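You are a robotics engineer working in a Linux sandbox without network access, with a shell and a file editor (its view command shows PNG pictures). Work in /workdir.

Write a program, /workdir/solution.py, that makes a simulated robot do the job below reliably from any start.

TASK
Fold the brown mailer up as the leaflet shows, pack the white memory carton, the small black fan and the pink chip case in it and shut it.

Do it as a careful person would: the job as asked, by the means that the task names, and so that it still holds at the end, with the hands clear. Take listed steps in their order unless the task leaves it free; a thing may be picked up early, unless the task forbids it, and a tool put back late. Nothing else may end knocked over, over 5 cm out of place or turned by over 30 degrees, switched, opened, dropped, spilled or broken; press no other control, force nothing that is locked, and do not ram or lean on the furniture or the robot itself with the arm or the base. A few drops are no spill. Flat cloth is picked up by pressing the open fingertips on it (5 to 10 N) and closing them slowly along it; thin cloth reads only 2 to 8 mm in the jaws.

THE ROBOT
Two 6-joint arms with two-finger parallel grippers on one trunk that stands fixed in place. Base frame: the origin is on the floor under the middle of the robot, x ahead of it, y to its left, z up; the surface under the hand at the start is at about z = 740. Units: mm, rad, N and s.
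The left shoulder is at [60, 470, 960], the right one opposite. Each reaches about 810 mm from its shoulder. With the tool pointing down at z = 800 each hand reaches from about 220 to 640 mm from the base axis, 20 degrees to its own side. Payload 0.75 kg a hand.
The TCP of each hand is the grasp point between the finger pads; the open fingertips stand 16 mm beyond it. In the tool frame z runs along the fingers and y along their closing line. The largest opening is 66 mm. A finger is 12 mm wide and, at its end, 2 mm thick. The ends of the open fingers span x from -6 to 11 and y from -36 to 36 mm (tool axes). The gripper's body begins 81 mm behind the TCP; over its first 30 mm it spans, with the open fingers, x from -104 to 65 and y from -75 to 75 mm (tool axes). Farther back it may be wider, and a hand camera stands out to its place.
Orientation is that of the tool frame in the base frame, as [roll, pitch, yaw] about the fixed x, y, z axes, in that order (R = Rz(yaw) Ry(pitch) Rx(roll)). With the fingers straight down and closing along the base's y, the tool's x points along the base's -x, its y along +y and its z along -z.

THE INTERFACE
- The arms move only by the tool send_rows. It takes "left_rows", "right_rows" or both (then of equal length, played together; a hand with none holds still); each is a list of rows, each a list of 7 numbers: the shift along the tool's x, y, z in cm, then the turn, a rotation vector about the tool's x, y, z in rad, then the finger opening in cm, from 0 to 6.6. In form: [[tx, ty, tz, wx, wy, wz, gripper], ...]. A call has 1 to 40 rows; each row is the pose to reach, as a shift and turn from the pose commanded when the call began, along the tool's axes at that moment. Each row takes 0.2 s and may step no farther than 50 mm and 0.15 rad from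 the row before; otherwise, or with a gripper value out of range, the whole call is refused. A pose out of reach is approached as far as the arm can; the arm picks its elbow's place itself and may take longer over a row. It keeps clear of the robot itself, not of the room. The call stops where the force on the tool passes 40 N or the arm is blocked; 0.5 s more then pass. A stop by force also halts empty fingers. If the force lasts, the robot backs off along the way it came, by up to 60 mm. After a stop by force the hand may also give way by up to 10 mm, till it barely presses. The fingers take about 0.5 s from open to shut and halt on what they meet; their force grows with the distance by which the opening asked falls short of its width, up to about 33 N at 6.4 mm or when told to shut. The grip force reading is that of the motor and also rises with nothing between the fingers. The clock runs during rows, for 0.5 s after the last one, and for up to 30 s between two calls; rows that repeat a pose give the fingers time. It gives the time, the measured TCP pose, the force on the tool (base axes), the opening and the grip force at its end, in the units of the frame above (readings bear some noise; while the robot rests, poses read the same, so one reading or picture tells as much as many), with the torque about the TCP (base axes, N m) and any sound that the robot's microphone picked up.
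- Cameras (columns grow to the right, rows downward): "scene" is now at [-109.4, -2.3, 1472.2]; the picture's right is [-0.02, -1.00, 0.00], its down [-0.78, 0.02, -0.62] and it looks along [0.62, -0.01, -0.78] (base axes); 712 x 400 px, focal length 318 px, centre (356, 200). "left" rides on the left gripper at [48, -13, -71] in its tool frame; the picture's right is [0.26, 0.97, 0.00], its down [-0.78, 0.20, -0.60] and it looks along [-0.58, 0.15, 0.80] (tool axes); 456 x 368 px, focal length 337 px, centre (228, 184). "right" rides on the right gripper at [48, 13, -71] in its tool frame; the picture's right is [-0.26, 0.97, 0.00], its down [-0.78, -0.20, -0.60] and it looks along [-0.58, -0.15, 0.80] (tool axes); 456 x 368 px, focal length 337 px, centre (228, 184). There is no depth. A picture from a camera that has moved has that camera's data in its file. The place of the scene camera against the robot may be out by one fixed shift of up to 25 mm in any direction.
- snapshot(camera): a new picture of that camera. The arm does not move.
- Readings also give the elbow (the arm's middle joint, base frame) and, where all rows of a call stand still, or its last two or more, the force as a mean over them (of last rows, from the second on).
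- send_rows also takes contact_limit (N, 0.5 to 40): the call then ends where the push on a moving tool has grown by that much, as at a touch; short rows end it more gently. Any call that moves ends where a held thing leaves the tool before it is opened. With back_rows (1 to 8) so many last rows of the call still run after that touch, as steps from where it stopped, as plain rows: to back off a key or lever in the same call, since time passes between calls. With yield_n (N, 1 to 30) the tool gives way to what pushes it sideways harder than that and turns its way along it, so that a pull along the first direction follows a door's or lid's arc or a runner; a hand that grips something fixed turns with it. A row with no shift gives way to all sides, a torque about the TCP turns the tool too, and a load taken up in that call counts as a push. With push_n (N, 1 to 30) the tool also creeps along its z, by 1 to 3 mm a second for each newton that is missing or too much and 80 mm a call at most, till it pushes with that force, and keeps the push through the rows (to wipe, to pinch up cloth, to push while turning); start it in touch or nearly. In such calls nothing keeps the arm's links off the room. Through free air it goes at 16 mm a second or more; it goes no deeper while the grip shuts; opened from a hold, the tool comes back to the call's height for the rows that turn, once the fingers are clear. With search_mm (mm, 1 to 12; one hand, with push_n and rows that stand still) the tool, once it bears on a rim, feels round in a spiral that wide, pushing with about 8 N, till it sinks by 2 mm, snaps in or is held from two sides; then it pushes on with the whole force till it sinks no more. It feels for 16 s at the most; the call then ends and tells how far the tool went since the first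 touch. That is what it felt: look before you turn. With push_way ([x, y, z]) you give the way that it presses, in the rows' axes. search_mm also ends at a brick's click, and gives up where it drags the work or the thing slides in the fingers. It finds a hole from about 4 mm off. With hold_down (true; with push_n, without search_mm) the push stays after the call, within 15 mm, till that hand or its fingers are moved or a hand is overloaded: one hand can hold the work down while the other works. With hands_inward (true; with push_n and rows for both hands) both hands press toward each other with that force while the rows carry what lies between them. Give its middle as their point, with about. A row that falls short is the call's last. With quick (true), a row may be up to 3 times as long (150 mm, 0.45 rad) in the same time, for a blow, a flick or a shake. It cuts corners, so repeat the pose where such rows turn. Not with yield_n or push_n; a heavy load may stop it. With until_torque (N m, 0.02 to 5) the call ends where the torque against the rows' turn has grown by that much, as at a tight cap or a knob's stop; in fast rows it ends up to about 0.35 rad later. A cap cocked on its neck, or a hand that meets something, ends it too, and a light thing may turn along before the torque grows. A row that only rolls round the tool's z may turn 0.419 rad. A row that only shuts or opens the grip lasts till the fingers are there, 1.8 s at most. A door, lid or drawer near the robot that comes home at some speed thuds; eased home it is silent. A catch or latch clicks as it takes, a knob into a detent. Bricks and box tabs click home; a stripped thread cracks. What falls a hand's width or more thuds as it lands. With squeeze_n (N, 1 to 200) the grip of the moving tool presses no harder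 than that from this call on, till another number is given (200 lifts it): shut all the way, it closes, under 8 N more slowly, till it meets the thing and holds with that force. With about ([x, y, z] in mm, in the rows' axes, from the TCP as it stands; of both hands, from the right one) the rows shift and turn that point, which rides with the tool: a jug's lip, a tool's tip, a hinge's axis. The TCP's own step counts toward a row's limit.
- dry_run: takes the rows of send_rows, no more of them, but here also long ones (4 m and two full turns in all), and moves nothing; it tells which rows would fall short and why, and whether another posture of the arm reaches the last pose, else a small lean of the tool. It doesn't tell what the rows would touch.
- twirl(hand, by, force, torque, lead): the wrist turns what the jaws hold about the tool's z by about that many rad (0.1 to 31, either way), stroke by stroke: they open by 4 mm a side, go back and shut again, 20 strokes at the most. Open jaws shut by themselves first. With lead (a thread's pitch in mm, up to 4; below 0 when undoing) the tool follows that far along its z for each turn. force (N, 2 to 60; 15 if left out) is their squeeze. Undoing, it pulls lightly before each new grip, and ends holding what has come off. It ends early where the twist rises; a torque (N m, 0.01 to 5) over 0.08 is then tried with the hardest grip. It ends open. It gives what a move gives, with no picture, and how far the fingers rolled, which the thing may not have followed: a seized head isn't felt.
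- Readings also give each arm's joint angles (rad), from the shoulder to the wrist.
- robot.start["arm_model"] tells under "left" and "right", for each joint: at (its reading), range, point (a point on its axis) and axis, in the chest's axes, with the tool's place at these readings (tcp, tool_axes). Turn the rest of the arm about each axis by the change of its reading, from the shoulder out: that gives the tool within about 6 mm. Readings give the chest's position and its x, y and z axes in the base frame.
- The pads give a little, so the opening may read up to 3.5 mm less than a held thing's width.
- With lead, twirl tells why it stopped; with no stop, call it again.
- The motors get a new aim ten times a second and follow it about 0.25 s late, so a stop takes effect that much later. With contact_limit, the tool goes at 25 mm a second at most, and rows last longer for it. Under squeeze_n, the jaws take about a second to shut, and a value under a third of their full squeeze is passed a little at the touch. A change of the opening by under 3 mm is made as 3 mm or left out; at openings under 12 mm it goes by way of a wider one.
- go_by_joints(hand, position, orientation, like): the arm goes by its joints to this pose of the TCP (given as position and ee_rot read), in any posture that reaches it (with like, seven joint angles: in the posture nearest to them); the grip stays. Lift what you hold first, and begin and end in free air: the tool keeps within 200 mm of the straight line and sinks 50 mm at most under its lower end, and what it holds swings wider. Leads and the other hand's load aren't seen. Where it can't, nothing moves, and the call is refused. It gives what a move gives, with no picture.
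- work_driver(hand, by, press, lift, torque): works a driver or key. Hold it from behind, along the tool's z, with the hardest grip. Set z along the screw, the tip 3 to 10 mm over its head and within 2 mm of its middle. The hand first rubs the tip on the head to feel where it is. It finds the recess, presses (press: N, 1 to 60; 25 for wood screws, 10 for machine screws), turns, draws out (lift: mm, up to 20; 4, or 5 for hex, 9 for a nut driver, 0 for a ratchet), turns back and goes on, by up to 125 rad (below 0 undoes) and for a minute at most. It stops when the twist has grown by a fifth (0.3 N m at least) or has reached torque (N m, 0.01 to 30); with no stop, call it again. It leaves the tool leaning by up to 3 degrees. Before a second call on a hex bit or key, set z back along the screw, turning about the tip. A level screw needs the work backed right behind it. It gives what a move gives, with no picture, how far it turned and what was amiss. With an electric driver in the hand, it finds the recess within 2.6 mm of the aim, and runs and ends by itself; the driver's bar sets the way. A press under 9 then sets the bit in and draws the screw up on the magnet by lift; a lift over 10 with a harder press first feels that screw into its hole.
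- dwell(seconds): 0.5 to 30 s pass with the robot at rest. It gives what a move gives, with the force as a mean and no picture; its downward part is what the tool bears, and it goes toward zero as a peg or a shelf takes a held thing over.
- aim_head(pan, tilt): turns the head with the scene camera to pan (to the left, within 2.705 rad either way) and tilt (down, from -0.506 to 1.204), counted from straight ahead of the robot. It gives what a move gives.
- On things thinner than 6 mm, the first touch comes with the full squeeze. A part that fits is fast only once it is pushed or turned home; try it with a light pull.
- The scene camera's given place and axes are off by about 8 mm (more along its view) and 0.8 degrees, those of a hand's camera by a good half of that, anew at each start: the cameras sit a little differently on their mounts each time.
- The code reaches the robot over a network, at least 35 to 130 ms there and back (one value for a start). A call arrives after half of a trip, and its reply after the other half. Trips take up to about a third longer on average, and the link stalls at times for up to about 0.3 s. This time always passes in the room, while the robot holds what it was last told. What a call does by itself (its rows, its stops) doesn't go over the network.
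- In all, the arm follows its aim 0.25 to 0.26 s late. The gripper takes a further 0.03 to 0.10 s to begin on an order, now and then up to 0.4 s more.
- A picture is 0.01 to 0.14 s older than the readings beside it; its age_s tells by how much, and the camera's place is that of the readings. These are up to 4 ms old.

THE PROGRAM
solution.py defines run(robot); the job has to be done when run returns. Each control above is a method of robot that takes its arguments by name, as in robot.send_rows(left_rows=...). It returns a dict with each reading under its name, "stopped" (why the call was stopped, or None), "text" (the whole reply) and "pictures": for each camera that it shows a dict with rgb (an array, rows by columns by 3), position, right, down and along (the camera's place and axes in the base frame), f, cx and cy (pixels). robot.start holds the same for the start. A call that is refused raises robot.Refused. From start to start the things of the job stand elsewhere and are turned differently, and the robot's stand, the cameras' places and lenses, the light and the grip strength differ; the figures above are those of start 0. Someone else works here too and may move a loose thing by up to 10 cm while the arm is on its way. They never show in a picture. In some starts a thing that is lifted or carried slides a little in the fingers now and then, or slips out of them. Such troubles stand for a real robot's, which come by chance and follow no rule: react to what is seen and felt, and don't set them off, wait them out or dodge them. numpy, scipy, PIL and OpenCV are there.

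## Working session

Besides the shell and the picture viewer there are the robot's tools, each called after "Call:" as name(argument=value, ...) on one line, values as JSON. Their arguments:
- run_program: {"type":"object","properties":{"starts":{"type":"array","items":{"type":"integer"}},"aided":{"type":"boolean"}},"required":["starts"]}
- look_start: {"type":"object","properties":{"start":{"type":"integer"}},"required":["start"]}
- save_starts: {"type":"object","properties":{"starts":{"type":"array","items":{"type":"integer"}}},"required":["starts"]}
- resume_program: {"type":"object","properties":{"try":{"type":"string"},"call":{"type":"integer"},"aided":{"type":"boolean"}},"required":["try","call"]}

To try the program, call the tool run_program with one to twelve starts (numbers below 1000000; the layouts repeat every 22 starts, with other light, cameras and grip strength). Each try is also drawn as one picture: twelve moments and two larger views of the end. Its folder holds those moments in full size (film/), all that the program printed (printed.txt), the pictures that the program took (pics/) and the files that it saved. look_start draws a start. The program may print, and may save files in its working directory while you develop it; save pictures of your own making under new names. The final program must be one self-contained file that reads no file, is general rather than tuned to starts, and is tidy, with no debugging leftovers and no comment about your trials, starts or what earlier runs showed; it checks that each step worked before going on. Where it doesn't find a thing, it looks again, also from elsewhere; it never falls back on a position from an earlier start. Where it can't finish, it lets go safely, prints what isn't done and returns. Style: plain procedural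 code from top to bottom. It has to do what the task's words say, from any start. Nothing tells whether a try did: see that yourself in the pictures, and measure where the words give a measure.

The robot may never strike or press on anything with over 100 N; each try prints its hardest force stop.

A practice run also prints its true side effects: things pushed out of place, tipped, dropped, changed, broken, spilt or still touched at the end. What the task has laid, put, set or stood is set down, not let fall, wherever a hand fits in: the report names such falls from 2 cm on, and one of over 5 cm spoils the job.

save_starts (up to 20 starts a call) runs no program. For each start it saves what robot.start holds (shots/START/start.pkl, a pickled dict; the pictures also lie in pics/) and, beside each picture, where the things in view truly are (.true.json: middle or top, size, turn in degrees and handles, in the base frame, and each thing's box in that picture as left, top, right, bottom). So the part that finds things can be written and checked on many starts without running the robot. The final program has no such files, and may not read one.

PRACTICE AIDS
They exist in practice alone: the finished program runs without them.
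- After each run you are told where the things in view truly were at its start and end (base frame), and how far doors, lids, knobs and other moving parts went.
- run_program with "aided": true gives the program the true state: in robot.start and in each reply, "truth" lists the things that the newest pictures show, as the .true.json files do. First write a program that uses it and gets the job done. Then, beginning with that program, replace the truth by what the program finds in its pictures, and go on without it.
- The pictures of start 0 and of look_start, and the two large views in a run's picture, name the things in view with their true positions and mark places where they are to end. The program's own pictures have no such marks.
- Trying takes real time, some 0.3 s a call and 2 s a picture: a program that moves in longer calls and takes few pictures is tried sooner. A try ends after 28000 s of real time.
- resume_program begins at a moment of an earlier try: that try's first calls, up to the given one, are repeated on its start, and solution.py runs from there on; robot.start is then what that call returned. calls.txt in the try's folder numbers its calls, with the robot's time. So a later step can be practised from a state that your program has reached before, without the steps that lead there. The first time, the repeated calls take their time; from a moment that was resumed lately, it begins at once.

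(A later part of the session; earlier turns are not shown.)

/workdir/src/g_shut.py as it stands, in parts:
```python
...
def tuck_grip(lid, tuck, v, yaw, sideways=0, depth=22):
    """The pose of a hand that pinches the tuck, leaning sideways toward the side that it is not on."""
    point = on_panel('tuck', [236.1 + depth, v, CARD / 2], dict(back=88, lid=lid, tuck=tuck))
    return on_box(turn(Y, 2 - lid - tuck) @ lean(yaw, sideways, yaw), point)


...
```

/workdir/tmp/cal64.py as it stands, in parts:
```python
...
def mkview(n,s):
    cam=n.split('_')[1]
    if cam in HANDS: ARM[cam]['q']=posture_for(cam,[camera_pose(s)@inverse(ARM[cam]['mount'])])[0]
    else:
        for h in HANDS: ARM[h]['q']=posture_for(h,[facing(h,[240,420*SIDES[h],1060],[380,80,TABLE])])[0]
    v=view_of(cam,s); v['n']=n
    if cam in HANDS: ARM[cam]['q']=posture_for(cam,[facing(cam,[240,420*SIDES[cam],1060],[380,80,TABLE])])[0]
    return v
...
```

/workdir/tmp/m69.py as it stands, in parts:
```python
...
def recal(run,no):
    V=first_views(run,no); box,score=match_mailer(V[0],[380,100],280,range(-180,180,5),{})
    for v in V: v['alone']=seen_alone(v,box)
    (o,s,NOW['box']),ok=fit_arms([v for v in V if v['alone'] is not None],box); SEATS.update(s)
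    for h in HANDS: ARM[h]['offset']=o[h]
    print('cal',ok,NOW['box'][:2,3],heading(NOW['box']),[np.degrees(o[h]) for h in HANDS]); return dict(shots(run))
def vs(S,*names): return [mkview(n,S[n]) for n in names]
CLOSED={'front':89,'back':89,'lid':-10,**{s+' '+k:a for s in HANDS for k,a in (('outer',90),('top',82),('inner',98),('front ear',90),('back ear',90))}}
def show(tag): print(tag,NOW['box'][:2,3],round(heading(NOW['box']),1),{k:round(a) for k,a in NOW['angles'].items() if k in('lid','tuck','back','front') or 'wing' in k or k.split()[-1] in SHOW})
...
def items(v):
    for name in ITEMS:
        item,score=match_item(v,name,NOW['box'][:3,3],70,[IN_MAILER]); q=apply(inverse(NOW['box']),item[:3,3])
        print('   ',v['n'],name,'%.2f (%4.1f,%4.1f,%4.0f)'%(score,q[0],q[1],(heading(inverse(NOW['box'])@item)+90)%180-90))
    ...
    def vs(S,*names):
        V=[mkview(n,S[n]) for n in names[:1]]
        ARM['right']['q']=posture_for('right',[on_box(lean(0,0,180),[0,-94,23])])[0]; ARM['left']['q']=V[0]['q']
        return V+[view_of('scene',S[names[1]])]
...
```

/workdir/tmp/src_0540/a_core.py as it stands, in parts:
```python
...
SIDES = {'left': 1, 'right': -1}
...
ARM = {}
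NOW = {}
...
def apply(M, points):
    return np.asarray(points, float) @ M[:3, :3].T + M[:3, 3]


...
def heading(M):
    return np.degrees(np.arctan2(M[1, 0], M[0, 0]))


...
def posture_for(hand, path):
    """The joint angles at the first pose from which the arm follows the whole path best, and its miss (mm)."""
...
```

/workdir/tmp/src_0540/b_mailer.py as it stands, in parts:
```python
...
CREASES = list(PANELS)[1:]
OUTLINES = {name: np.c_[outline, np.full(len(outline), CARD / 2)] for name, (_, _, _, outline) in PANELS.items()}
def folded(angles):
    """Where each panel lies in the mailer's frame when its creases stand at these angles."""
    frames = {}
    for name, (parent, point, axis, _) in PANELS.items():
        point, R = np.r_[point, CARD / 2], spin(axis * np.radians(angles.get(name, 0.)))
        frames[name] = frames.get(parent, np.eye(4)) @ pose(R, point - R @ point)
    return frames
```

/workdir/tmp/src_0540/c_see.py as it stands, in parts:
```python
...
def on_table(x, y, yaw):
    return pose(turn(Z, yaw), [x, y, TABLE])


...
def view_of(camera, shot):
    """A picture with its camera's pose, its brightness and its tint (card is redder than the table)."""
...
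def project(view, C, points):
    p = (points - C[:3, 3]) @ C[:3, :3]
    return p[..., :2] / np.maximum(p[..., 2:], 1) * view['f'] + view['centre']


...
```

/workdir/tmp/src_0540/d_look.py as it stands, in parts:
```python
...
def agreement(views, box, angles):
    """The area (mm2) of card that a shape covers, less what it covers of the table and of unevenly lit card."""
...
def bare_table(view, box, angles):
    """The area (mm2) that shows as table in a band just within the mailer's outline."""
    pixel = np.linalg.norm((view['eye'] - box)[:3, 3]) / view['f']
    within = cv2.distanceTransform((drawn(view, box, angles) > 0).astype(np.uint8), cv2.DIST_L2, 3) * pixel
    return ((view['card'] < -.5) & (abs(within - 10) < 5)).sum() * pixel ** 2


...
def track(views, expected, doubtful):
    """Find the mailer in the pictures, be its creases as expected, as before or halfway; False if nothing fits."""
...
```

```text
truly, at the start (base frame, mm): brown mailer middle [317.0, 221.0, 741.0], turned -78.0 degrees; white memory carton middle [524.0, -154.0, 756.0], turned -95.0 degrees; brown mailer inside top [321.0, 221.0, 743.0], turned -78.0 degrees; small black fan middle [440.0, -146.0, 756.0], turned -91.0 degrees; pink chip case middle [606.0, -161.0, 756.0], turned -100.0 degrees; brown mailer right inner wall middle [358.0, 26.0, 741.0], turned to 0.0 degrees (shut 90.0, open 0.0); brown mailer right wall top middle [351.0, 59.0, 741.0], turned to 0.0 degrees (shut 90.0, open 0.0); order board middle [524.0, -154.0, 744.0], turned -95.0 degrees; brown mailer right front ear middle [255.0, 84.0, 741.0], turned to -0.0 degrees (shut 90.0, open 0.0); brown mailer right outer wall middle [344.0, 93.0, 741.0], turned to -0.0 degrees (shut 90.0, open 0.0); brown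 mailer front wall middle [229.0, 202.0, 741.0], turned to 0.0 degrees (shut 90.0, open 0.0); brown mailer right back ear middle [429.0, 120.0, 741.0], turned to 0.0 degrees (shut 90.0, open 0.0); brown mailer back wall middle [406.0, 239.0, 741.0], turned to -0.0 degrees (shut 90.0, open 0.0); brown mailer left front ear middle [205.0, 321.0, 741.0], turned to -0.0 degrees (shut 90.0, open 0.0); brown mailer left outer wall middle [291.0, 348.0, 741.0], turned to -0.0 degrees (shut 90.0, open 0.0); brown mailer right lid wing middle [516.0, 149.0, 741.0], turned to 0.0 degrees (shut 90.0, open 0.0)
truly, at the end (base frame, mm): brown mailer left wall top middle [399.0, 188.0, 805.0], turned to 80.5 degrees (shut 90.0, open 0.0); brown mailer right wall top middle [402.0, -2.0, 805.0], turned to 84.4 degrees (shut 90.0, open 0.0); brown mailer left outer wall middle [399.0, 191.0, 773.0], turned to 89.6 degrees (shut 90.0, open 0.0); brown mailer right outer wall middle [402.0, -6.0, 773.0], turned to 89.6 degrees (shut 90.0, open 0.0); brown mailer left lid wing middle [400.0, 179.0, 779.0], turned to 92.6 degrees (shut 90.0, open 0.0); brown mailer left inner wall middle [399.0, 184.0, 775.0], turned to 98.7 degrees (shut 90.0, open 0.0); brown mailer right lid wing middle [402.0, 6.0, 779.0], turned to 91.4 degrees (shut 90.0, open 0.0); brown mailer right inner wall middle [402.0, 1.0, 774.0], turned to 95.0 degrees (shut 90.0, open 0.0); order board middle [524.0, -162.0, 744.0], turned -92.0 degrees; brown mailer lid middle [401.0, 93.0, 802.0], turned to 91.1 degrees (shut 90.0, open 0.0); brown mailer front wall middle [341.0, 92.0, 773.0], turned to 89.2 degrees (shut 90.0, open 0.0); brown mailer tuck flap middle [344.0, 92.0, 772.0], turned to 88.4 degrees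 (shut 90.0, open 0.0); brown mailer back wall middle [459.0, 94.0, 773.0], turned to 91.1 degrees (shut 90.0, open 0.0); red thumb nut middle [578.0, -492.0, 850.0], turned -90.0 degrees; spacer sleeve middle [578.0, -492.0, 825.0], turned -90.0 degrees
truly, parts that move: brown mailer right inner wall turns from 90 (shut) to 0 (open) degrees: 0 at the start, 0 to 109.4 on the way, 95 at the end; brown mailer right wall top turns from 90 (shut) to 0 (open) degrees: 0 at the start, -0.1 to 98.2 on the way, 84.4 at the end; brown mailer right front ear turns from 90 (shut) to 0 (open) degrees: -0 at the start, -0 to 162 on the way, 90.2 at the end; brown mailer right outer wall turns from 90 (shut) to 0 (open) degrees: -0 at the start, -1.7 to 90.6 on the way, 89.6 at the end; brown mailer front wall turns from 90 (shut) to 0 (open) degrees: 0 at the start, 0 to 99.5 on the way, 89.2 at the end; brown mailer right back ear turns from 90 (shut) to 0 (open) degrees: 0 at the start, -44.3 to 152.4 on the way, 90.1 at the end; brown mailer back wall turns from 90 (shut) to 0 (open) degrees: -0 at the start, -0 to 162.3 on the way, 91.1 at the end; brown mailer left front ear turns from 90 (shut) to 0 (open) degrees: -0 at the start, -1.2 to 165 on the way, 89.5 at the end
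The mailer is folded, packed and shut.

start 97: the program ran to its end; ended at 1001 s after 469 calls; force stops 0; side effects: none; picture: runs/089_start97/film.png
truly, at the start (base frame, mm): brown mailer middle [295.0, 278.0, 741.0], turned -88.0 degrees; white memory carton middle [445.0, -147.0, 756.0], turned 27.0 degrees; brown mailer inside top [299.0, 278.0, 743.0], turned -88.0 degrees; small black fan middle [483.0, -223.0, 756.0], turned 31.0 degrees; pink chip case middle [408.0, -74.0, 756.0], turned 22.0 degrees; brown mailer lid middle [475.0, 286.0, 741.0], turned to -0.0 degrees (shut 90.0, open 0.0); brown mailer back wall middle [386.0, 282.0, 741.0], turned to -0.0 degrees (shut 90.0, open 0.0); brown mailer right lid wing middle [480.0, 175.0, 741.0], turned to 0.0 degrees (shut 90.0, open 0.0); brown mailer tuck flap middle [560.0, 289.0, 741.0], turned to -0.0 degrees (shut 90.0, open 0.0); brown mailer right back ear middle [390.0, 161.0, 741.0], turned to 0.0 degrees (shut 90.0, open 0.0); brown mailer left lid wing middle [471.0, 396.0, 741.0], turned to 0.0 degrees (shut 90.0, open 0.0); brown mailer left back ear middle [379.0, 403.0, 741.0], turned to 0.0 degrees (shut 90.0, open 0.0); brown mailer right outer wall middle [301.0, 148.0, 741.0], turned to -0.0 degrees (shut 90.0, open 0.0); order board middle [445.0, -147.0, 744.0], turned 27.0 degrees; brown mailer right wall top middle [303.0, 113.0, 741.0], turned to 0.0 degrees (shut 90.0, open 0.0); brown mailer left outer wall middle [290.0, 408.0, 741.0], turned to -0.0 degrees (shut 90.0, open 0.0)
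truly, at the end (base frame, mm): brown mailer left wall top middle [391.0, 213.0, 805.0], turned to 81.8 degrees (shut 90.0, open 0.0); brown mailer right wall top middle [394.0, 23.0, 805.0], turned to 81.7 degrees (shut 90.0, open 0.0); brown mailer left outer wall middle [391.0, 216.0, 773.0], turned to 89.6 degrees (shut 90.0, open 0.0); brown mailer left inner wall middle [391.0, 209.0, 774.0], turned to 97.5 degrees (shut 90.0, open 0.0); brown mailer left lid wing middle [392.0, 202.0, 779.0], turned to 96.2 degrees (shut 90.0, open 0.0); brown mailer right outer wall middle [394.0, 19.0, 773.0], turned to 89.6 degrees (shut 90.0, open 0.0); brown mailer right lid wing middle [394.0, 32.0, 779.0], turned to 92.6 degrees (shut 90.0, open 0.0); brown mailer right inner wall middle [394.0, 26.0, 774.0], turned to 97.5 degrees (shut 90.0, open 0.0); order board middle [445.0, -149.0, 744.0], turned 27.0 degrees; brown mailer lid middle [393.0, 118.0, 802.0], turned to 91.4 degrees (shut 90.0, open 0.0); brown mailer front wall middle [333.0, 117.0, 773.0], turned to 89.5 degrees (shut 90.0, open 0.0); brown mailer tuck flap middle [336.0, 117.0, 772.0], turned to 88.2 degrees (shut 90.0, open 0.0); brown mailer back wall middle [451.0, 119.0, 773.0], turned to 90.9 degrees (shut 90.0, open 0.0); red thumb nut middle [528.0, -442.0, 850.0], turned -90.0 degrees; spacer sleeve middle [528.0, -442.0, 825.0], turned -90.0 degrees; blue t-shirt middle [652.0, 558.0, 784.0], its own corners (two of the hem, then the upper outer ends) [[558.0, 550.0, 743.0], [662.0, 576.0, 742.0], [571.0, 433.0, 752.0], [584.0, 617.0, 741.0]], the middle of its top edge [761.0, 526.0, 744.0], 12% lying open
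truly, parts that move: brown mailer lid turns from 90 (shut) to 0 (open) degrees: -0 at the start, -55.6 to 91.5 on the way, 91.4 at the end; brown mailer back wall turns from 90 (shut) to 0 (open) degrees: -0 at the start, -0 to 162.1 on the way, 90.9 at the end; brown mailer right lid wing turns from 90 (shut) to 0 (open) degrees: 0 at the start, -11.5 to 155.6 on the way, 92.6 at the end; brown mailer tuck flap turns from 90 (shut) to 0 (open) degrees: -0 at the start, -1.9 to 108.9 on the way, 88.2 at the end; brown mailer right back ear turns from 90 (shut) to 0 (open) degrees: 0 at the start, -77.6 to 157.7 on the way, 90.9 at the end; brown mailer left lid wing turns from 90 (shut) to 0 (open) degrees: 0 at the start, -3.1 to 161.4 on the way, 96.2 at the end; brown mailer left back ear turns from 90 (shut) to 0 (open) degrees: 0 at the start, -77.6 to 153.2 on the way, 89.5 at the end; brown mailer right outer wall turns from 90 (shut) to 0 (open) degrees: -0 at the start, -1.7 to 90.6 on the way, 89.6 at the end
The mailer is folded, packed and shut.

start 101: the program ran to its end; ended at 1029 s after 500 calls; force stops 0; side effects: none; picture: runs/089_start101/film.png
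truly, at the start (base frame, mm): brown mailer middle [282.0, 190.0, 741.0], turned -112.0 degrees; white memory carton middle [499.0, -176.0, 756.0], turned -161.0 degrees; brown mailer inside top [286.0, 189.0, 743.0], turned -112.0 degrees; small black fan middle [471.0, -95.0, 756.0], turned -157.0 degrees; pink chip case middle [525.0, -253.0, 756.0], turned -166.0 degrees; brown mailer back wall middle [366.0, 156.0, 741.0], turned to -0.0 degrees (shut 90.0, open 0.0); brown mailer right lid wing middle [408.0, 20.0, 741.0], turned to 0.0 degrees (shut 90.0, open 0.0); order board middle [499.0, -176.0, 744.0], turned -161.0 degrees; brown mailer right back ear middle [319.0, 44.0, 741.0], turned to 0.0 degrees (shut 90.0, open 0.0); brown mailer right inner wall middle [207.0, 6.0, 741.0], turned to 0.0 degrees (shut 90.0, open 0.0); brown mailer right outer wall middle [233.0, 70.0, 741.0], turned to -0.0 degrees (shut 90.0, open 0.0); brown mailer front wall middle [199.0, 224.0, 741.0], turned to 0.0 degrees (shut 90.0, open 0.0); brown mailer left back ear middle [411.0, 269.0, 741.0], turned to 0.0 degrees (shut 90.0, open 0.0); brown mailer lid middle [449.0, 122.0, 741.0], turned to -0.0 degrees (shut 90.0, open 0.0); brown mailer right wall top middle [220.0, 38.0, 741.0], turned to 0.0 degrees (shut 90.0, open 0.0); brown mailer left outer wall middle [332.0, 311.0, 741.0], turned to -0.0 degrees (shut 90.0, open 0.0)
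truly, at the end (base frame, mm): brown mailer left wall top middle [395.0, 191.0, 805.0], turned to 80.7 degrees (shut 90.0, open 0.0); brown mailer right wall top middle [402.0, 1.0, 805.0], turned to 82.2 degrees (shut 90.0, open 0.0); brown mailer left outer wall middle [395.0, 195.0, 773.0], turned to 89.6 degrees (shut 90.0, open 0.0); brown mailer right outer wall middle [402.0, -2.0, 773.0], turned to 89.6 degrees (shut 90.0, open 0.0); brown mailer left lid wing middle [397.0, 182.0, 779.0], turned to 92.0 degrees (shut 90.0, open 0.0); brown mailer left inner wall middle [396.0, 187.0, 775.0], turned to 98.5 degrees (shut 90.0, open 0.0); brown mailer right inner wall middle [402.0, 5.0, 774.0], turned to 97.0 degrees (shut 90.0, open 0.0); brown mailer right lid wing middle [402.0, 11.0, 779.0], turned to 93.4 degrees (shut 90.0, open 0.0); order board middle [499.0, -176.0, 744.0], turned -161.0 degrees; brown mailer lid middle [399.0, 96.0, 802.0], turned to 91.5 degrees (shut 90.0, open 0.0); brown mailer front wall middle [339.0, 94.0, 773.0], turned to 89.5 degrees (shut 90.0, open 0.0); brown mailer tuck flap middle [342.0, 94.0, 772.0], turned to 88.1 degrees (shut 90.0, open 0.0); brown mailer back wall middle [457.0, 98.0, 773.0], turned to 90.8 degrees (shut 90.0, open 0.0); red thumb nut middle [528.0, -492.0, 850.0], turned -90.0 degrees; blue t-shirt middle [652.0, 508.0, 784.0], its own corners (two of the hem, then the upper outer ends) [[558.0, 500.0, 743.0], [662.0, 526.0, 742.0], [571.0, 383.0, 752.0], [584.0, 567.0, 741.0]], the middle of its top edge [761.0, 476.0, 744.0], 12% lying open; spacer sleeve middle [528.0, -492.0, 825.0], turned -90.0 degrees
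truly, parts that move: brown mailer back wall turns from 90 (shut) to 0 (open) degrees: -0 at the start, -0 to 162.6 on the way, 90.8 at the end; brown mailer right lid wing turns from 90 (shut) to 0 (open) degrees: 0 at the start, -22.4 to 156.9 on the way, 93.4 at the end; brown mailer right back ear turns from 90 (shut) to 0 (open) degrees: 0 at the start, -78.8 to 151.4 on the way, 90 at the end; brown mailer right inner wall turns from 90 (shut) to 0 (open) degrees: 0 at the start, 0 to 112.1 on the way, 97 at the end; brown mailer right outer wall turns from 90 (shut) to 0 (open) degrees: -0 at the start, -1.7 to 90.4 on the way, 89.6 at the end; brown mailer front wall turns from 90 (shut) to 0 (open) degrees: 0 at the start, 0 to 99.6 on the way, 89.5 at the end; brown mailer left back ear turns from 90 (shut) to 0 (open) degrees: 0 at the start, -78.8 to 163.8 on the way, 89.5 at the end; brown mailer lid turns from 90 (shut) to 0 (open) degrees: -0 at the start, -57.9 to 91.5 on the way, 91.5 at the end
The mailer is folded, packed and shut.

start 104: the program ran to its end; ended at 1058 s after 482 calls; force stops 0; side effects: none; picture: runs/089_start104/film.png
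truly, at the start (base frame, mm): brown mailer middle [373.0, 243.0, 741.0], turned -71.0 degrees; white memory carton middle [500.0, -107.0, 756.0], turned 80.0 degrees; brown mailer inside top [377.0, 244.0, 743.0], turned -71.0 degrees; small black fan middle [583.0, -122.0, 756.0], turned 84.0 degrees; pink chip case middle [419.0, -92.0, 756.0], turned 75.0 degrees; brown mailer front wall middle [288.0, 214.0, 741.0], turned to 0.0 degrees (shut 90.0, open 0.0); brown mailer right outer wall middle [415.0, 120.0, 741.0], turned to -0.0 degrees (shut 90.0, open 0.0); brown mailer right front ear middle [327.0, 100.0, 741.0], turned to -0.0 degrees (shut 90.0, open 0.0); brown mailer back wall middle [459.0, 272.0, 741.0], turned to -0.0 degrees (shut 90.0, open 0.0); brown mailer right wall top middle [426.0, 87.0, 741.0], turned to 0.0 degrees (shut 90.0, open 0.0); brown mailer right back ear middle [496.0, 156.0, 741.0], turned to 0.0 degrees (shut 90.0, open 0.0); brown mailer left outer wall middle [332.0, 366.0, 741.0], turned to -0.0 degrees (shut 90.0, open 0.0); brown mailer right inner wall middle [437.0, 54.0, 741.0], turned to 0.0 degrees (shut 90.0, open 0.0); brown mailer left front ear middle [250.0, 330.0, 741.0], turned to -0.0 degrees (shut 90.0, open 0.0); order board middle [500.0, -107.0, 744.0], turned 80.0 degrees; brown mailer left back ear middle [419.0, 386.0, 741.0], turned to 0.0 degrees (shut 90.0, open 0.0)
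truly, at the end (base frame, mm): brown mailer right wall top middle [402.0, 5.0, 805.0], turned to 82.2 degrees (shut 90.0, open 0.0); brown mailer left wall top middle [403.0, 195.0, 805.0], turned to 80.9 degrees (shut 90.0, open 0.0); brown mailer right outer wall middle [402.0, 2.0, 773.0], turned to 89.6 degrees (shut 90.0, open 0.0); brown mailer left outer wall middle [403.0, 199.0, 773.0], turned to 89.6 degrees (shut 90.0, open 0.0); brown mailer right inner wall middle [402.0, 9.0, 774.0], turned to 97.1 degrees (shut 90.0, open 0.0); brown mailer right lid wing middle [403.0, 15.0, 779.0], turned to 93.8 degrees (shut 90.0, open 0.0); brown mailer left lid wing middle [404.0, 187.0, 779.0], turned to 90.9 degrees (shut 90.0, open 0.0); brown mailer left inner wall middle [403.0, 191.0, 775.0], turned to 98.3 degrees (shut 90.0, open 0.0); order board middle [496.0, -125.0, 744.0], turned 87.0 degrees; brown mailer lid middle [403.0, 100.0, 802.0], turned to 91.3 degrees (shut 90.0, open 0.0); brown mailer front wall middle [343.0, 100.0, 773.0], turned to 89.4 degrees (shut 90.0, open 0.0); brown mailer tuck flap middle [346.0, 100.0, 772.0], turned to 88.3 degrees (shut 90.0, open 0.0); brown mailer back wall middle [461.0, 100.0, 773.0], turned to 91.0 degrees (shut 90.0, open 0.0); red thumb nut middle [578.0, -442.0, 850.0], turned -90.0 degrees; spacer sleeve middle [578.0, -442.0, 825.0], turned -90.0 degrees
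truly, parts that move: brown mailer front wall turns from 90 (shut) to 0 (open) degrees: 0 at the start, 0 to 100.6 on the way, 89.4 at the end; brown mailer right outer wall turns from 90 (shut) to 0 (open) degrees: -0 at the start, -1.8 to 90.4 on the way, 89.6 at the end; brown mailer right front ear turns from 90 (shut) to 0 (open) degrees: -0 at the start, -0 to 158 on the way, 90.1 at the end; brown mailer back wall turns from 90 (shut) to 0 (open) degrees: -0 at the start, -0 to 162.5 on the way, 91 at the end; brown mailer right wall top turns from 90 (shut) to 0 (open) degrees: 0 at the start, -0.2 to 98.6 on the way, 82.2 at the end; brown mailer right back ear turns from 90 (shut) to 0 (open) degrees: 0 at the start, -44.7 to 146.2 on the way, 89.5 at the end; brown mailer left outer wall turns from 90 (shut) to 0 (open) degrees: -0 at the start, -0 to 90.6 on the way, 89.6 at the end; brown mailer right inner wall turns from 90 (shut) to 0 (open) degrees: 0 at the start, 0 to 110.7 on the way, 97.1 at the end
The mailer is folded, packed and shut.
```

```bash
cd /workdir; cat tmp/cal64.py | head -30; cat tmp/m69.py | head -30; sed -n 1,96p src/d_look.py; ls runs/089_start94/pics/*.png | tail -12 | xargs -n1 basename | tr '\n' ' '
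```

```text
exec(open('dev/env.py').read())
import json
from PIL import Image
def shots(run):
    out=[]
    for p in sorted(glob.glob(f'/workdir/runs/{run}/pics/*.png'))[3:]:
        s=json.load(open(p[:-3]+'json')); s['rgb']=np.array(Image.open(p).convert('RGB')); out.append((p.split('/')[-1][:-4],s))
    return out
def mkview(n,s):
    cam=n.split('_')[1]
    if cam in HANDS: ARM[cam]['q']=posture_for(cam,[camera_pose(s)@inverse(ARM[cam]['mount'])])[0]
    else:
        for h in HANDS: ARM[h]['q']=posture_for(h,[facing(h,[240,420*SIDES[h],1060],[380,80,TABLE])])[0]
    v=view_of(cam,s); v['n']=n
    if cam in HANDS: ARM[cam]['q']=posture_for(cam,[facing(cam,[240,420*SIDES[cam],1060],[380,80,TABLE])])[0]
    return v
def first_views(run,startno):
    connect(None,pickle.load(open(f'shots/{startno}/start.pkl','rb')))
    for c in SEATS: SEATS[c]=np.eye(4)
    S=shots(run); k=[i for i,(n,_) in enumerate(S) if 'scene' in n][1]
    return [mkview(n,s) for n,s in S[:k+1]]
if __name__=='__main__':
    V=first_views('084_start64',64)
    box,score=match_mailer(V[0],[380,100],280,range(-180,180,5),{}); print(box[:2,3],heading(box),score)
    tiles=[]
    for v in V:
        v['alone']=seen_alone(v,box); print(v['n'],v['alone'] is not None,np.percentile(v['light'],[20,50,80]),np.percentile(v['tint'],[5,50,95]).round(2)*100)
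        im=v['rgb'].clip(0,255).astype(np.uint8).copy()
        if v['alone'] is not None:
            for p in project(v,v['alone'],RIM[:,0]): cv2.circle(im,p.round().astype(int).tolist(),1,(0,255,0),-1)
__name__='x'
exec(open('tmp/cal64.py').read())
def recal(run,no):
    V=first_views(run,no); box,score=match_mailer(V[0],[380,100],280,range(-180,180,5),{})
    for v in V: v['alone']=seen_alone(v,box)
    (o,s,NOW['box']),ok=fit_arms([v for v in V if v['alone'] is not None],box); SEATS.update(s)
    for h in HANDS: ARM[h]['offset']=o[h]
    print('cal',ok,NOW['box'][:2,3],heading(NOW['box']),[np.degrees(o[h]) for h in HANDS]); return dict(shots(run))
def vs(S,*names): return [mkview(n,S[n]) for n in names]
CLOSED={'front':89,'back':89,'lid':-10,**{s+' '+k:a for s in HANDS for k,a in (('outer',90),('top',82),('inner',98),('front ear',90),('back ear',90))}}
def show(tag): print(tag,NOW['box'][:2,3],round(heading(NOW['box']),1),{k:round(a) for k,a in NOW['angles'].items() if k in('lid','tuck','back','front') or 'wing' in k or k.split()[-1] in SHOW})
SHOW=()
def items(v):
    for name in ITEMS:
        item,score=match_item(v,name,NOW['box'][:3,3],70,[IN_MAILER]); q=apply(inverse(NOW['box']),item[:3,3])
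        print('   ',v['n'],name,'%.2f (%4.1f,%4.1f,%4.0f)'%(score,q[0],q[1],(heading(inverse(NOW['box'])@item)+90)%180-90))
if '69' in sys.argv:
    S=recal('084_start69',69); NOW['angles'].update(CLOSED); NOW['box']=on_table(360,80,44)
    print(track(vs(S,'348_left','349_right','350_scene'),{},CREASES)); show('before packing')
    for n in ('376_right','403_right','439_right'): items(vs(S,n)[0])
    print(track(vs(S,'442_left','443_right','444_scene'),{},['lid'])); show('after packing'); items(vs(S,'439_right')[0])
    NOW['box']=on_table(408,96,0); NOW['angles'].update({'left wing':90,'right wing':90})
    V=vs(S,'493_left','494_right','495_scene'); print(track(V,{},['lid','left wing','right wing'])); show('wings'); [items(v) for v in V]
if '66' in sys.argv:
    S=recal('084_start66',66); NOW['angles'].update({**CLOSED,'left outer':46,'left top':0,'left inner':0}); NOW['box']=on_table(365,105,-5); SHOW=('outer','top','inner','ear')
    def vs(S,*names):
        V=[mkview(n,S[n]) for n in names[:1]]
        ARM['right']['q']=posture_for('right',[on_box(lean(0,0,180),[0,-94,23])])[0]; ARM['left']['q']=V[0]['q']
        return V+[view_of('scene',S[names[1]])]
    print(track(vs(S,'295_left','296_scene'),{'left outer':46},CREASES)); show('raised')

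# ---------------------------------------------------------------- following the mailer

RIMS = {name: dashes(np.r_[outline, outline[:1]], 6) for name, outline in OUTLINES.items()}


def drawn(view, box, angles):
    """For each pixel, the number of the panel that shows there, or 0."""
    labels = np.zeros(view['light'].shape, np.uint8)
    shapes = [apply(box @ frame, OUTLINES[name]) for name, frame in folded(angles).items()]
    depths = [np.linalg.norm(shape.mean(0) - view['eye'][:3, 3]) + 20 * ('ear' in name) for name, shape in zip(PANELS, shapes)]
    for number in np.argsort(depths)[::-1]:
        cv2.fillPoly(labels, [(8 * project(view, view['eye'], shapes[number])).astype(np.int32)], int(number) + 1, shift=3)
    return labels


def agreement(views, box, angles):
    """The area (mm2) of card that a shape covers, less what it covers of the table and of unevenly lit card."""
    total = 0
    for view in views:
        labels = drawn(view, box, angles)
        shown = labels > 0
        labels, card, shade = labels[shown], view['card'][shown], np.log(view['light'][shown] + 5)
        weight = np.maximum(card, 0)
        means = np.bincount(labels, shade * weight) / (np.bincount(labels, weight) + 1e-9)
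        pixel = np.linalg.norm((view['eye'] - box)[:3, 3]) / view['f']
        total += (card - weight * np.minimum(1.5 * abs(shade - means[labels]), .8)).sum() * pixel ** 2
    return total


def scan_creases(views, box, angles, likely, names, turns):
    """Try each of these creases at other angles, keeping the best."""
    for name in sorted(names, key=CREASES.index):
        trials = [{**angles, name: angles[name] + turned} for turned in turns]
        if name == 'back':
            trials += [{**trial, 'lid': angles['lid'] - turned} for trial, turned in zip(trials, turns)]
        trials = [trial for trial in trials if trial[name] <= max(angles[name], 150 if name == 'back' else 106)]
        angles = max(trials, key=lambda trial: agreement(views, box, trial) - 4 * abs(trial[name] - likely[name]))
    return angles


def silhouette(view, box, angles):
    """The pieces of each panel's rim that show against the background, all running the same way round."""
    labels, rims = drawn(view, box, angles), {}
    for number, (name, frame) in enumerate(folded(angles).items(), 1):
        C = inverse(box @ frame) @ view['eye']
        pieces = np.r_[RIMS[name], RIMS[name][:, ::-1]]
        uv = project(view, C, pieces)
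        normal = (uv[:, 1] - uv[:, 0])[:, ::-1] * [-1, 1]
        normal /= np.linalg.norm(normal, axis=1)[:, None] + 1e-9
        inside, outside = (map_coordinates(labels, (uv[:, 0] + k * normal).T[::-1], order=0, cval=99) for k in (-1.5, 2.5))
        outward = np.sign(((project(view, C, pieces + Z) - uv)[:, 0] * normal).sum(1))
        rims[name] = (pieces + outward[:, None, None] * Z * CARD / 2)[(inside == number) & (outside == 0)]
    return rims


def fit_mailer(views, box, angles, likely, doubtful, radii):
    """Lay the mailer's silhouette on the card's edges, by its pose and all its creases."""
    def unpack(x):
        return box @ pose(turn(Z, x[2]), [x[0], x[1], 0]), dict(zip(CREASES, middle + x[3:]))

    def model(x):
        moved, bent = unpack(x)
        frames = folded(bent)
        return [project(view, inverse(moved) @ view['eye'], np.concatenate([apply(frames[name], rim[name]) for name in PANELS]))
                for view, rim in zip(views, rims)]

    def search(view):
        warmth = view['tint'] * view['light']
        return lambda pieces, radius: find_edges(warmth, abs(view['card']), pieces, radius * (1 + (view['camera'] in HANDS)), 8)
    rims = [silhouette(view, box, angles) for view in views]
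    middle = np.array([(angles if name in doubtful else likely)[name] for name in CREASES])
    spread = np.r_[20, 20, 6, [6 if name in doubtful else 1.2 for name in CREASES]]
    start = np.r_[0, 0, 0, [angles[name] for name in CREASES] - middle]
    return unpack(fit(model, [*map(search, views)], spread, radii, start)[0])


def bare_table(view, box, angles):
    """The area (mm2) that shows as table in a band just within the mailer's outline."""
    pixel = np.linalg.norm((view['eye'] - box)[:3, 3]) / view['f']
    within = cv2.distanceTransform((drawn(view, box, angles) > 0).astype(np.uint8), cv2.DIST_L2, 3) * pixel
    return ((view['card'] < -.5) & (abs(within - 10) < 5)).sum() * pixel ** 2


def fit_from(views, likely, doubtful):
    """The mailer's pose and creases that fit the pictures best, starting from likely angles."""
    box = NOW['box']
    for reach, turned in ((128, 36), (24, 6)):
        found = match_mailer(views[-1], box[:3, 3], reach, heading(box) + np.arange(-turned, turned + 1, 3), likely)[0]
        box = max((box, found), key=lambda box: agreement(views, box, likely))
    box, angles = fit_mailer(views, box, likely, likely, doubtful, (8, 5))
    for turns, radii in ((range(-90, 91, 6), (5, 3)), (range(-6, 7, 2), (3, 2))):
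        box, angles = fit_mailer(views, box, scan_creases(views, box, angles, likely, doubtful, turns), likely, doubtful, radii)
    return box, angles


464_right.png 465_scene.png 467_right.png 468_scene.png 470_right.png 471_scene.png 473_right.png 474_scene.png 481_right.png 482_scene.png 489_right.png 490_scene.png 
```

Call:
save_starts(starts=[94])

```text
shots/94: start.pkl, pics/000_scene.true.json, pics/000_right.true.json, pics/000_left.true.json
```

```bash
cd /workdir; ls runs/089_start94/pics/*.png | tail -24 | xargs -n1 basename | tr '\n' ' '; cat > tmp/m94.py <<'E'
exec(open('tmp/m69.py').read())
S=recal('089_start94',94); NOW['angles'].update({**CLOSED,'left wing':90,'lid':0}); NOW['box']=on_table(352,92,-4)
def vs2(*names):
    V=[mkview(n,S[n]) for n in names[:1]]
    ARM['left']['q']=posture_for('left',[tuck_grip(0,0,45,-90,45,25)])[0]; ARM['right']['q']=V[0]['q']
    V[0]=view_of('right',S[names[0]])
    return V+[view_of('scene',S[names[1]])]
N=[n for n in S if int(n[:3])>445]; tiles=[]
for a,b in zip(N,N[1:]):
    if 'right' in a and 'scene' in b and int(b[:3])==int(a[:3])+1 and int(a[:3])>=460:
        V=vs2(a,b); T={**NOW['angles'],'right wing':93,'lid':0,'left wing':90,'back':90,'tuck':0}; B=on_table(351,92,-4)
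        print(a,'bare true',[round(bare_table(v,B,T)) for v in V],'agree',[round(agreement(V,B,{**T,'right wing':w})) for w in (0,20,45,60,75,90,105)])
        print(track(V,{'lid':0,'right wing':90},['lid','right wing'])); show(a)
        if len(tiles)<6:
          for v in V:
            im=v['rgb'].clip(0,255).astype(np.uint8).copy(); im2=np.dstack([(v['card']*127+128).astype(np.uint8)]*3).copy()
            for nm,f in folded(NOW['angles']).items():
                if nm in('lid','tuck','right wing','left wing','front','right outer'): cv2.polylines(im2,[project(v,v['eye'],apply(NOW['box']@f,OUTLINES[nm])).astype(np.int32)],True,(255,0,0))
            t=np.vstack([im,im2]) if v['camera']=='right' else np.vstack([cv2.resize(x[90:274,230:400],None,fx=2,fy=2) for x in (im,im2)])
            tiles.append(t)
cv2.imwrite('tmp/a.png',np.hstack(tiles[:4])[...,::-1])
E
time python3 tmp/m94.py
```

```text
401_right.png 402_scene.png 409_right.png 410_scene.png 432_left.png 433_right.png 434_scene.png 445_left.png 446_scene.png 451_left.png 452_right.png 453_scene.png 464_right.png 465_scene.png 467_right.png 468_scene.png 470_right.png 471_scene.png 473_right.png 474_scene.png 481_right.png 482_scene.png 489_right.png 490_scene.png cal True [342.7  47.1] 12.304110573261756 [array([-1. ,  0. ,  0.1,  3.3, -0.8, -0.3]), array([-0.3, -0.2,  0.1,  0.7,  0.1, -2.8])]
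464_right bare true [746, 3263] agree [52829, 54730, 53144, 52332, 51587, 51252, 51378]
False
464_right [352.  92.] -4.0 {'front': 89, 'back': 89, 'lid': 0, 'tuck': 0, 'left wing': 90, 'right wing': 0}
467_right bare true [778, 3148] agree [48929, 50876, 49471, 49275, 48836, 48330, 48257]
False
467_right [352.  92.] -4.0 {'front': 89, 'back': 89, 'lid': 0, 'tuck': 0, 'left wing': 90, 'right wing': 0}
470_right bare true [756, 3148] agree [62023, 62802, 60499, 59994, 59371, 58902, 59044]
False
470_right [352.  92.] -4.0 {'front': 89, 'back': 89, 'lid': 0, 'tuck': 0, 'left wing': 90, 'right wing': 0}
473_right bare true [670, 3135] agree [54320, 55947, 54266, 53455, 52749, 52445, 52548]
False
473_right [352.  92.] -4.0 {'front': 89, 'back': 89, 'lid': 0, 'tuck': 0, 'left wing': 90, 'right wing': 0}
481_right bare true [320, 256] agree [61277, 64671, 64134, 63374, 62767, 62125, 62133]
True
481_right [346.8  92.7] -5.8 {'front': 89, 'back': 89, 'lid': -5, 'tuck': 0, 'left wing': 91, 'right wing': 29}
489_right bare true [303, 473] agree [51913, 54633, 56761, 58472, 60242, 60560, 60335]
True
489_right [352.7  91.6] -4.9 {'front': 90, 'back': 90, 'lid': -5, 'tuck': 1, 'left wing': 91, 'right wing': 93}
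real	0m28.903s
user	0m30.936s
sys	0m0.364s
```

View /workdir/tmp/a.png

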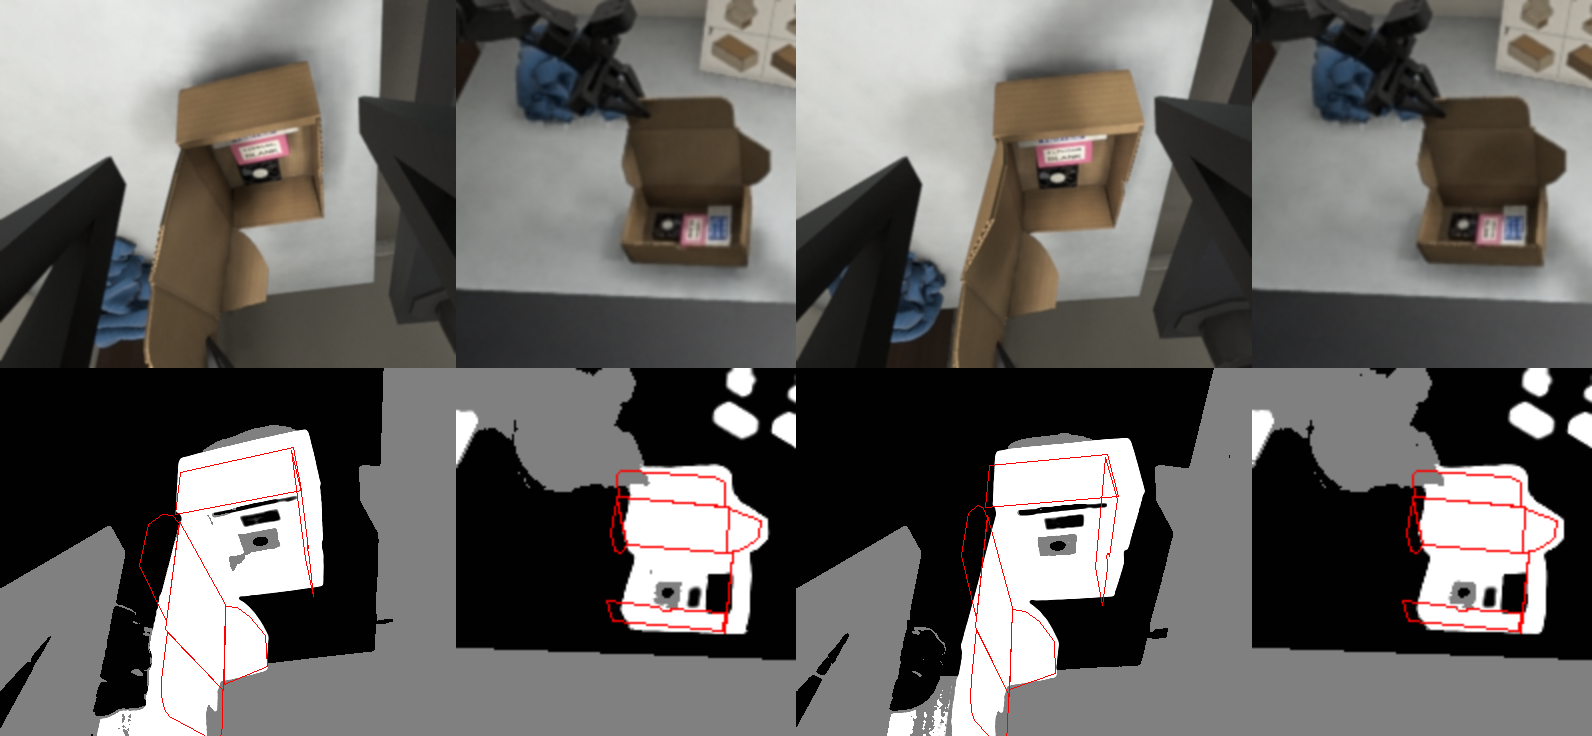

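```bash
cd /workdir; cat > tmp/m94.py <<'E'
exec(open('tmp/m69.py').read())
S=recal('089_start94',94); NOW['angles'].update({**CLOSED,'lid':-14}); NOW['box']=on_table(360,85,-5)
def vs2(holder,*names):
    V=[mkview(n,S[n]) for n in names[:1]]; h=V[0]['camera']
    ARM[holder]['q']=posture_for(holder,[tuck_grip(0,0,45*SIDES[holder],-90*SIDES[holder],45,25)])[0]; ARM[h]['q']=V[0]['q']
    return [view_of(h,S[names[0]]),view_of('scene',S[names[1]])]
def fit_from(views,likely,doubtful,_f=fit_from):
    b,a=_f(views,likely,doubtful); print('     fit',b[:2,3],round(heading(b),1),{k:round(a[k]) for k in a if abs(a[k]-likely[k])>3 or k in('right wing','lid')},'bare',[round(bare_table(v,b,a)) for v in views],'agree',round(agreement(views,b,a))); return b,a
track(vs(S,'432_left','433_right','434_scene'),{},[]); show('434')
track(vs2('right','445_left','446_scene'),{'lid':0,'left wing':90},['lid','left wing']); show('446')
track(vs(S,'451_left','452_right','453_scene'),{'lid':-10},['lid']); show('453')
E={'lid':0,'right wing':90}
for k,(a,b) in enumerate((('464_right','465_scene'),('467_right','468_scene'),('470_right','471_scene'),('473_right','474_scene'))):
    print(track(vs2('left',a,b),E,CREASES if k>=2 else list(E))); show(a)
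for a,b in (('481_right','482_scene'),('489_right','490_scene')):
    print(track(vs2('left',a,b),E,list(E))); show(a)
E
time python3 tmp/m94.py; sed -n '454,492p' runs/089_start94/calls.txt | awk '{printf "%s:%s:%s ",$1,$2,substr($4,1,4)}'
python3 - <<'E'
import cv2,numpy as np
P='/workdir/runs/089_start94/pics/'
t=[cv2.resize(cv2.imread(P+n+'_scene.png')[100:250,250:400],None,fx=2,fy=2,interpolation=cv2.INTER_CUBIC) for n in ('446','453','465','482','490')]
cv2.imwrite('/workdir/tmp/a.png',np.hstack(t))
E
```

```text
cal True [342.7  47.1] 12.304110573261756 [array([-1. ,  0. ,  0.1,  3.3, -0.8, -0.3]), array([-0.3, -0.2,  0.1,  0.7,  0.1, -2.8])]
     fit [361.1  84.7] -4.3 {'lid': -14, 'right wing': -1} bare [0, 0, 78] agree 132022
434 [361.1  84.7] -4.3 {'front': 89, 'back': 89, 'lid': -14, 'tuck': -1, 'left wing': -1, 'right wing': -1}
     fit [359.2  81.5] -3.2 {'lid': -4, 'right wing': -2} bare [0, 90] agree 71085
     fit [359.2  81.4] -3.2 {'lid': -4, 'left wing': 92, 'right wing': -2} bare [0, 129] agree 70907
     fit [359.2  81.4] -3.2 {'lid': -4, 'left wing': 92, 'right wing': -2} bare [0, 90] agree 71116
446 [359.2  81.5] -3.2 {'front': 89, 'back': 90, 'lid': -4, 'tuck': -1, 'left wing': 92, 'right wing': -2}
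     fit [359.3  81.3] -3.8 {'lid': -7, 'right wing': -4} bare [0, 2, 77] agree 112652
453 [359.3  81.3] -3.8 {'front': 89, 'back': 90, 'lid': -7, 'tuck': -1, 'left wing': 91, 'right wing': -4}
     fit [344.3  61.3] -1.1 {'lid': -5, 'right wing': 52} bare [2749, 833] agree 64569
     fit [341.7  62.8] 3.2 {'lid': -7, 'right wing': 42} bare [3197, 956] agree 64978
     fit [344.5  65.7] -0.7 {'lid': -6, 'right wing': 42} bare [2489, 707] agree 66682
False
464_right [359.3  81.3] -3.8 {'front': 89, 'back': 90, 'lid': -7, 'tuck': -1, 'left wing': 91, 'right wing': -4}
     fit [344.6  62.4] 0.2 {'lid': -2, 'right wing': 80} bare [2316, 353] agree 60218
     fit [344.5  61. ] 0.6 {'lid': -1, 'right wing': 44} bare [2652, 883] agree 59353
     fit [344.8  62.1] -0.1 {'lid': -2, 'right wing': 42} bare [2276, 896] agree 60084
False
467_right [359.3  81.3] -3.8 {'front': 89, 'back': 90, 'lid': -7, 'tuck': -1, 'left wing': 91, 'right wing': -4}
     fit [342.6  72.6] -2.2 {'lid': -10, 'tuck': -6, 'left back ear': 96, 'left wing': 88, 'left outer': 97, 'right back ear': 96, 'right wing': 48, 'right outer': 80, 'right inner': 46} bare [743, 681] agree 78214
     fit [345.4  73.7] -0.2 {'lid': -10, 'tuck': -5, 'left front ear': 97, 'left outer': 96, 'left top': 67, 'right front ear': 86, 'right back ear': 96, 'right wing': 42, 'right outer': 96, 'right top': 76} bare [830, 392] agree 78494
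     fit [344.5  74.7] -1.2 {'lid': -13, 'left front ear': 96, 'left back ear': 96, 'left outer': 97, 'left top': 64, 'right back ear': 96, 'right wing': 40, 'right outer': 78, 'right top': 78, 'right inner': 50} bare [809, 481] agree 79336
False
470_right [359.3  81.3] -3.8 {'front': 89, 'back': 90, 'lid': -7, 'tuck': -1, 'left wing': 91, 'right wing': -4}
     fit [340.6  73.9] -4.8 {'lid': -8, 'left front ear': 104, 'left wing': 88, 'left outer': 96, 'left inner': 94, 'right back ear': 94, 'right wing': 44, 'right outer': 79, 'right top': 76, 'right inner': 94} bare [195, 1208] agree 71537
     fit [346.1  76. ] -1.1 {'front': 80, 'back': 97, 'lid': -14, 'tuck': -5, 'left wing': 95, 'left outer': 98, 'left top': 69, 'right back ear': 104, 'right wing': 36, 'right outer': 77, 'right top': 77} bare [570, 545] agree 71822
     fit [345.4  77.9] -3.7 {'front': 82, 'lid': -10, 'tuck': -18, 'left front ear': 103, 'left outer': 99, 'left top': 66, 'right front ear': 100, 'right back ear': 106, 'right wing': 32, 'right outer': 75, 'right top': 78} bare [770, 887] agree 72201
True
473_right [346.1  76. ] -1.1 {'front': 80, 'back': 97, 'lid': -14, 'tuck': -5, 'left wing': 95, 'right wing': 36}
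     fit [357.5  91.9] -5.8 {'lid': -11, 'right wing': 24} bare [468, 877] agree 66260
     fit [357.   91.9] -5.6 {'lid': -12, 'right wing': 24} bare [609, 864] agree 66290
     fit [356.9  92. ] -5.7 {'lid': -11, 'right wing': 25} bare [405, 877] agree 66912
False
481_right [346.1  76. ] -1.1 {'front': 80, 'back': 97, 'lid': -14, 'tuck': -5, 'left wing': 95, 'right wing': 36}
     fit [361.9  91.3] -4.6 {'lid': -11, 'right wing': 89} bare [371, 1051] agree 63806
     fit [358.   92.4] -7.7 {'lid': -12, 'right wing': 85} bare [335, 671] agree 62018
     fit [359.5 100.9] -6.6 {'lid': -12, 'right wing': 73} bare [21, 869] agree 62513
True
489_right [359.5 100.9] -6.6 {'front': 82, 'back': 97, 'lid': -12, 'tuck': -5, 'left wing': 95, 'right wing': 73}
454:1029.9:snap 455:1033.8:send 456:1035.1:send 457:1036.3:send 458:1037.7:send 459:1040.8:send 460:1043.6:send 
real	0m38.920s
user	0m42.955s
sys	0m0.209s
```

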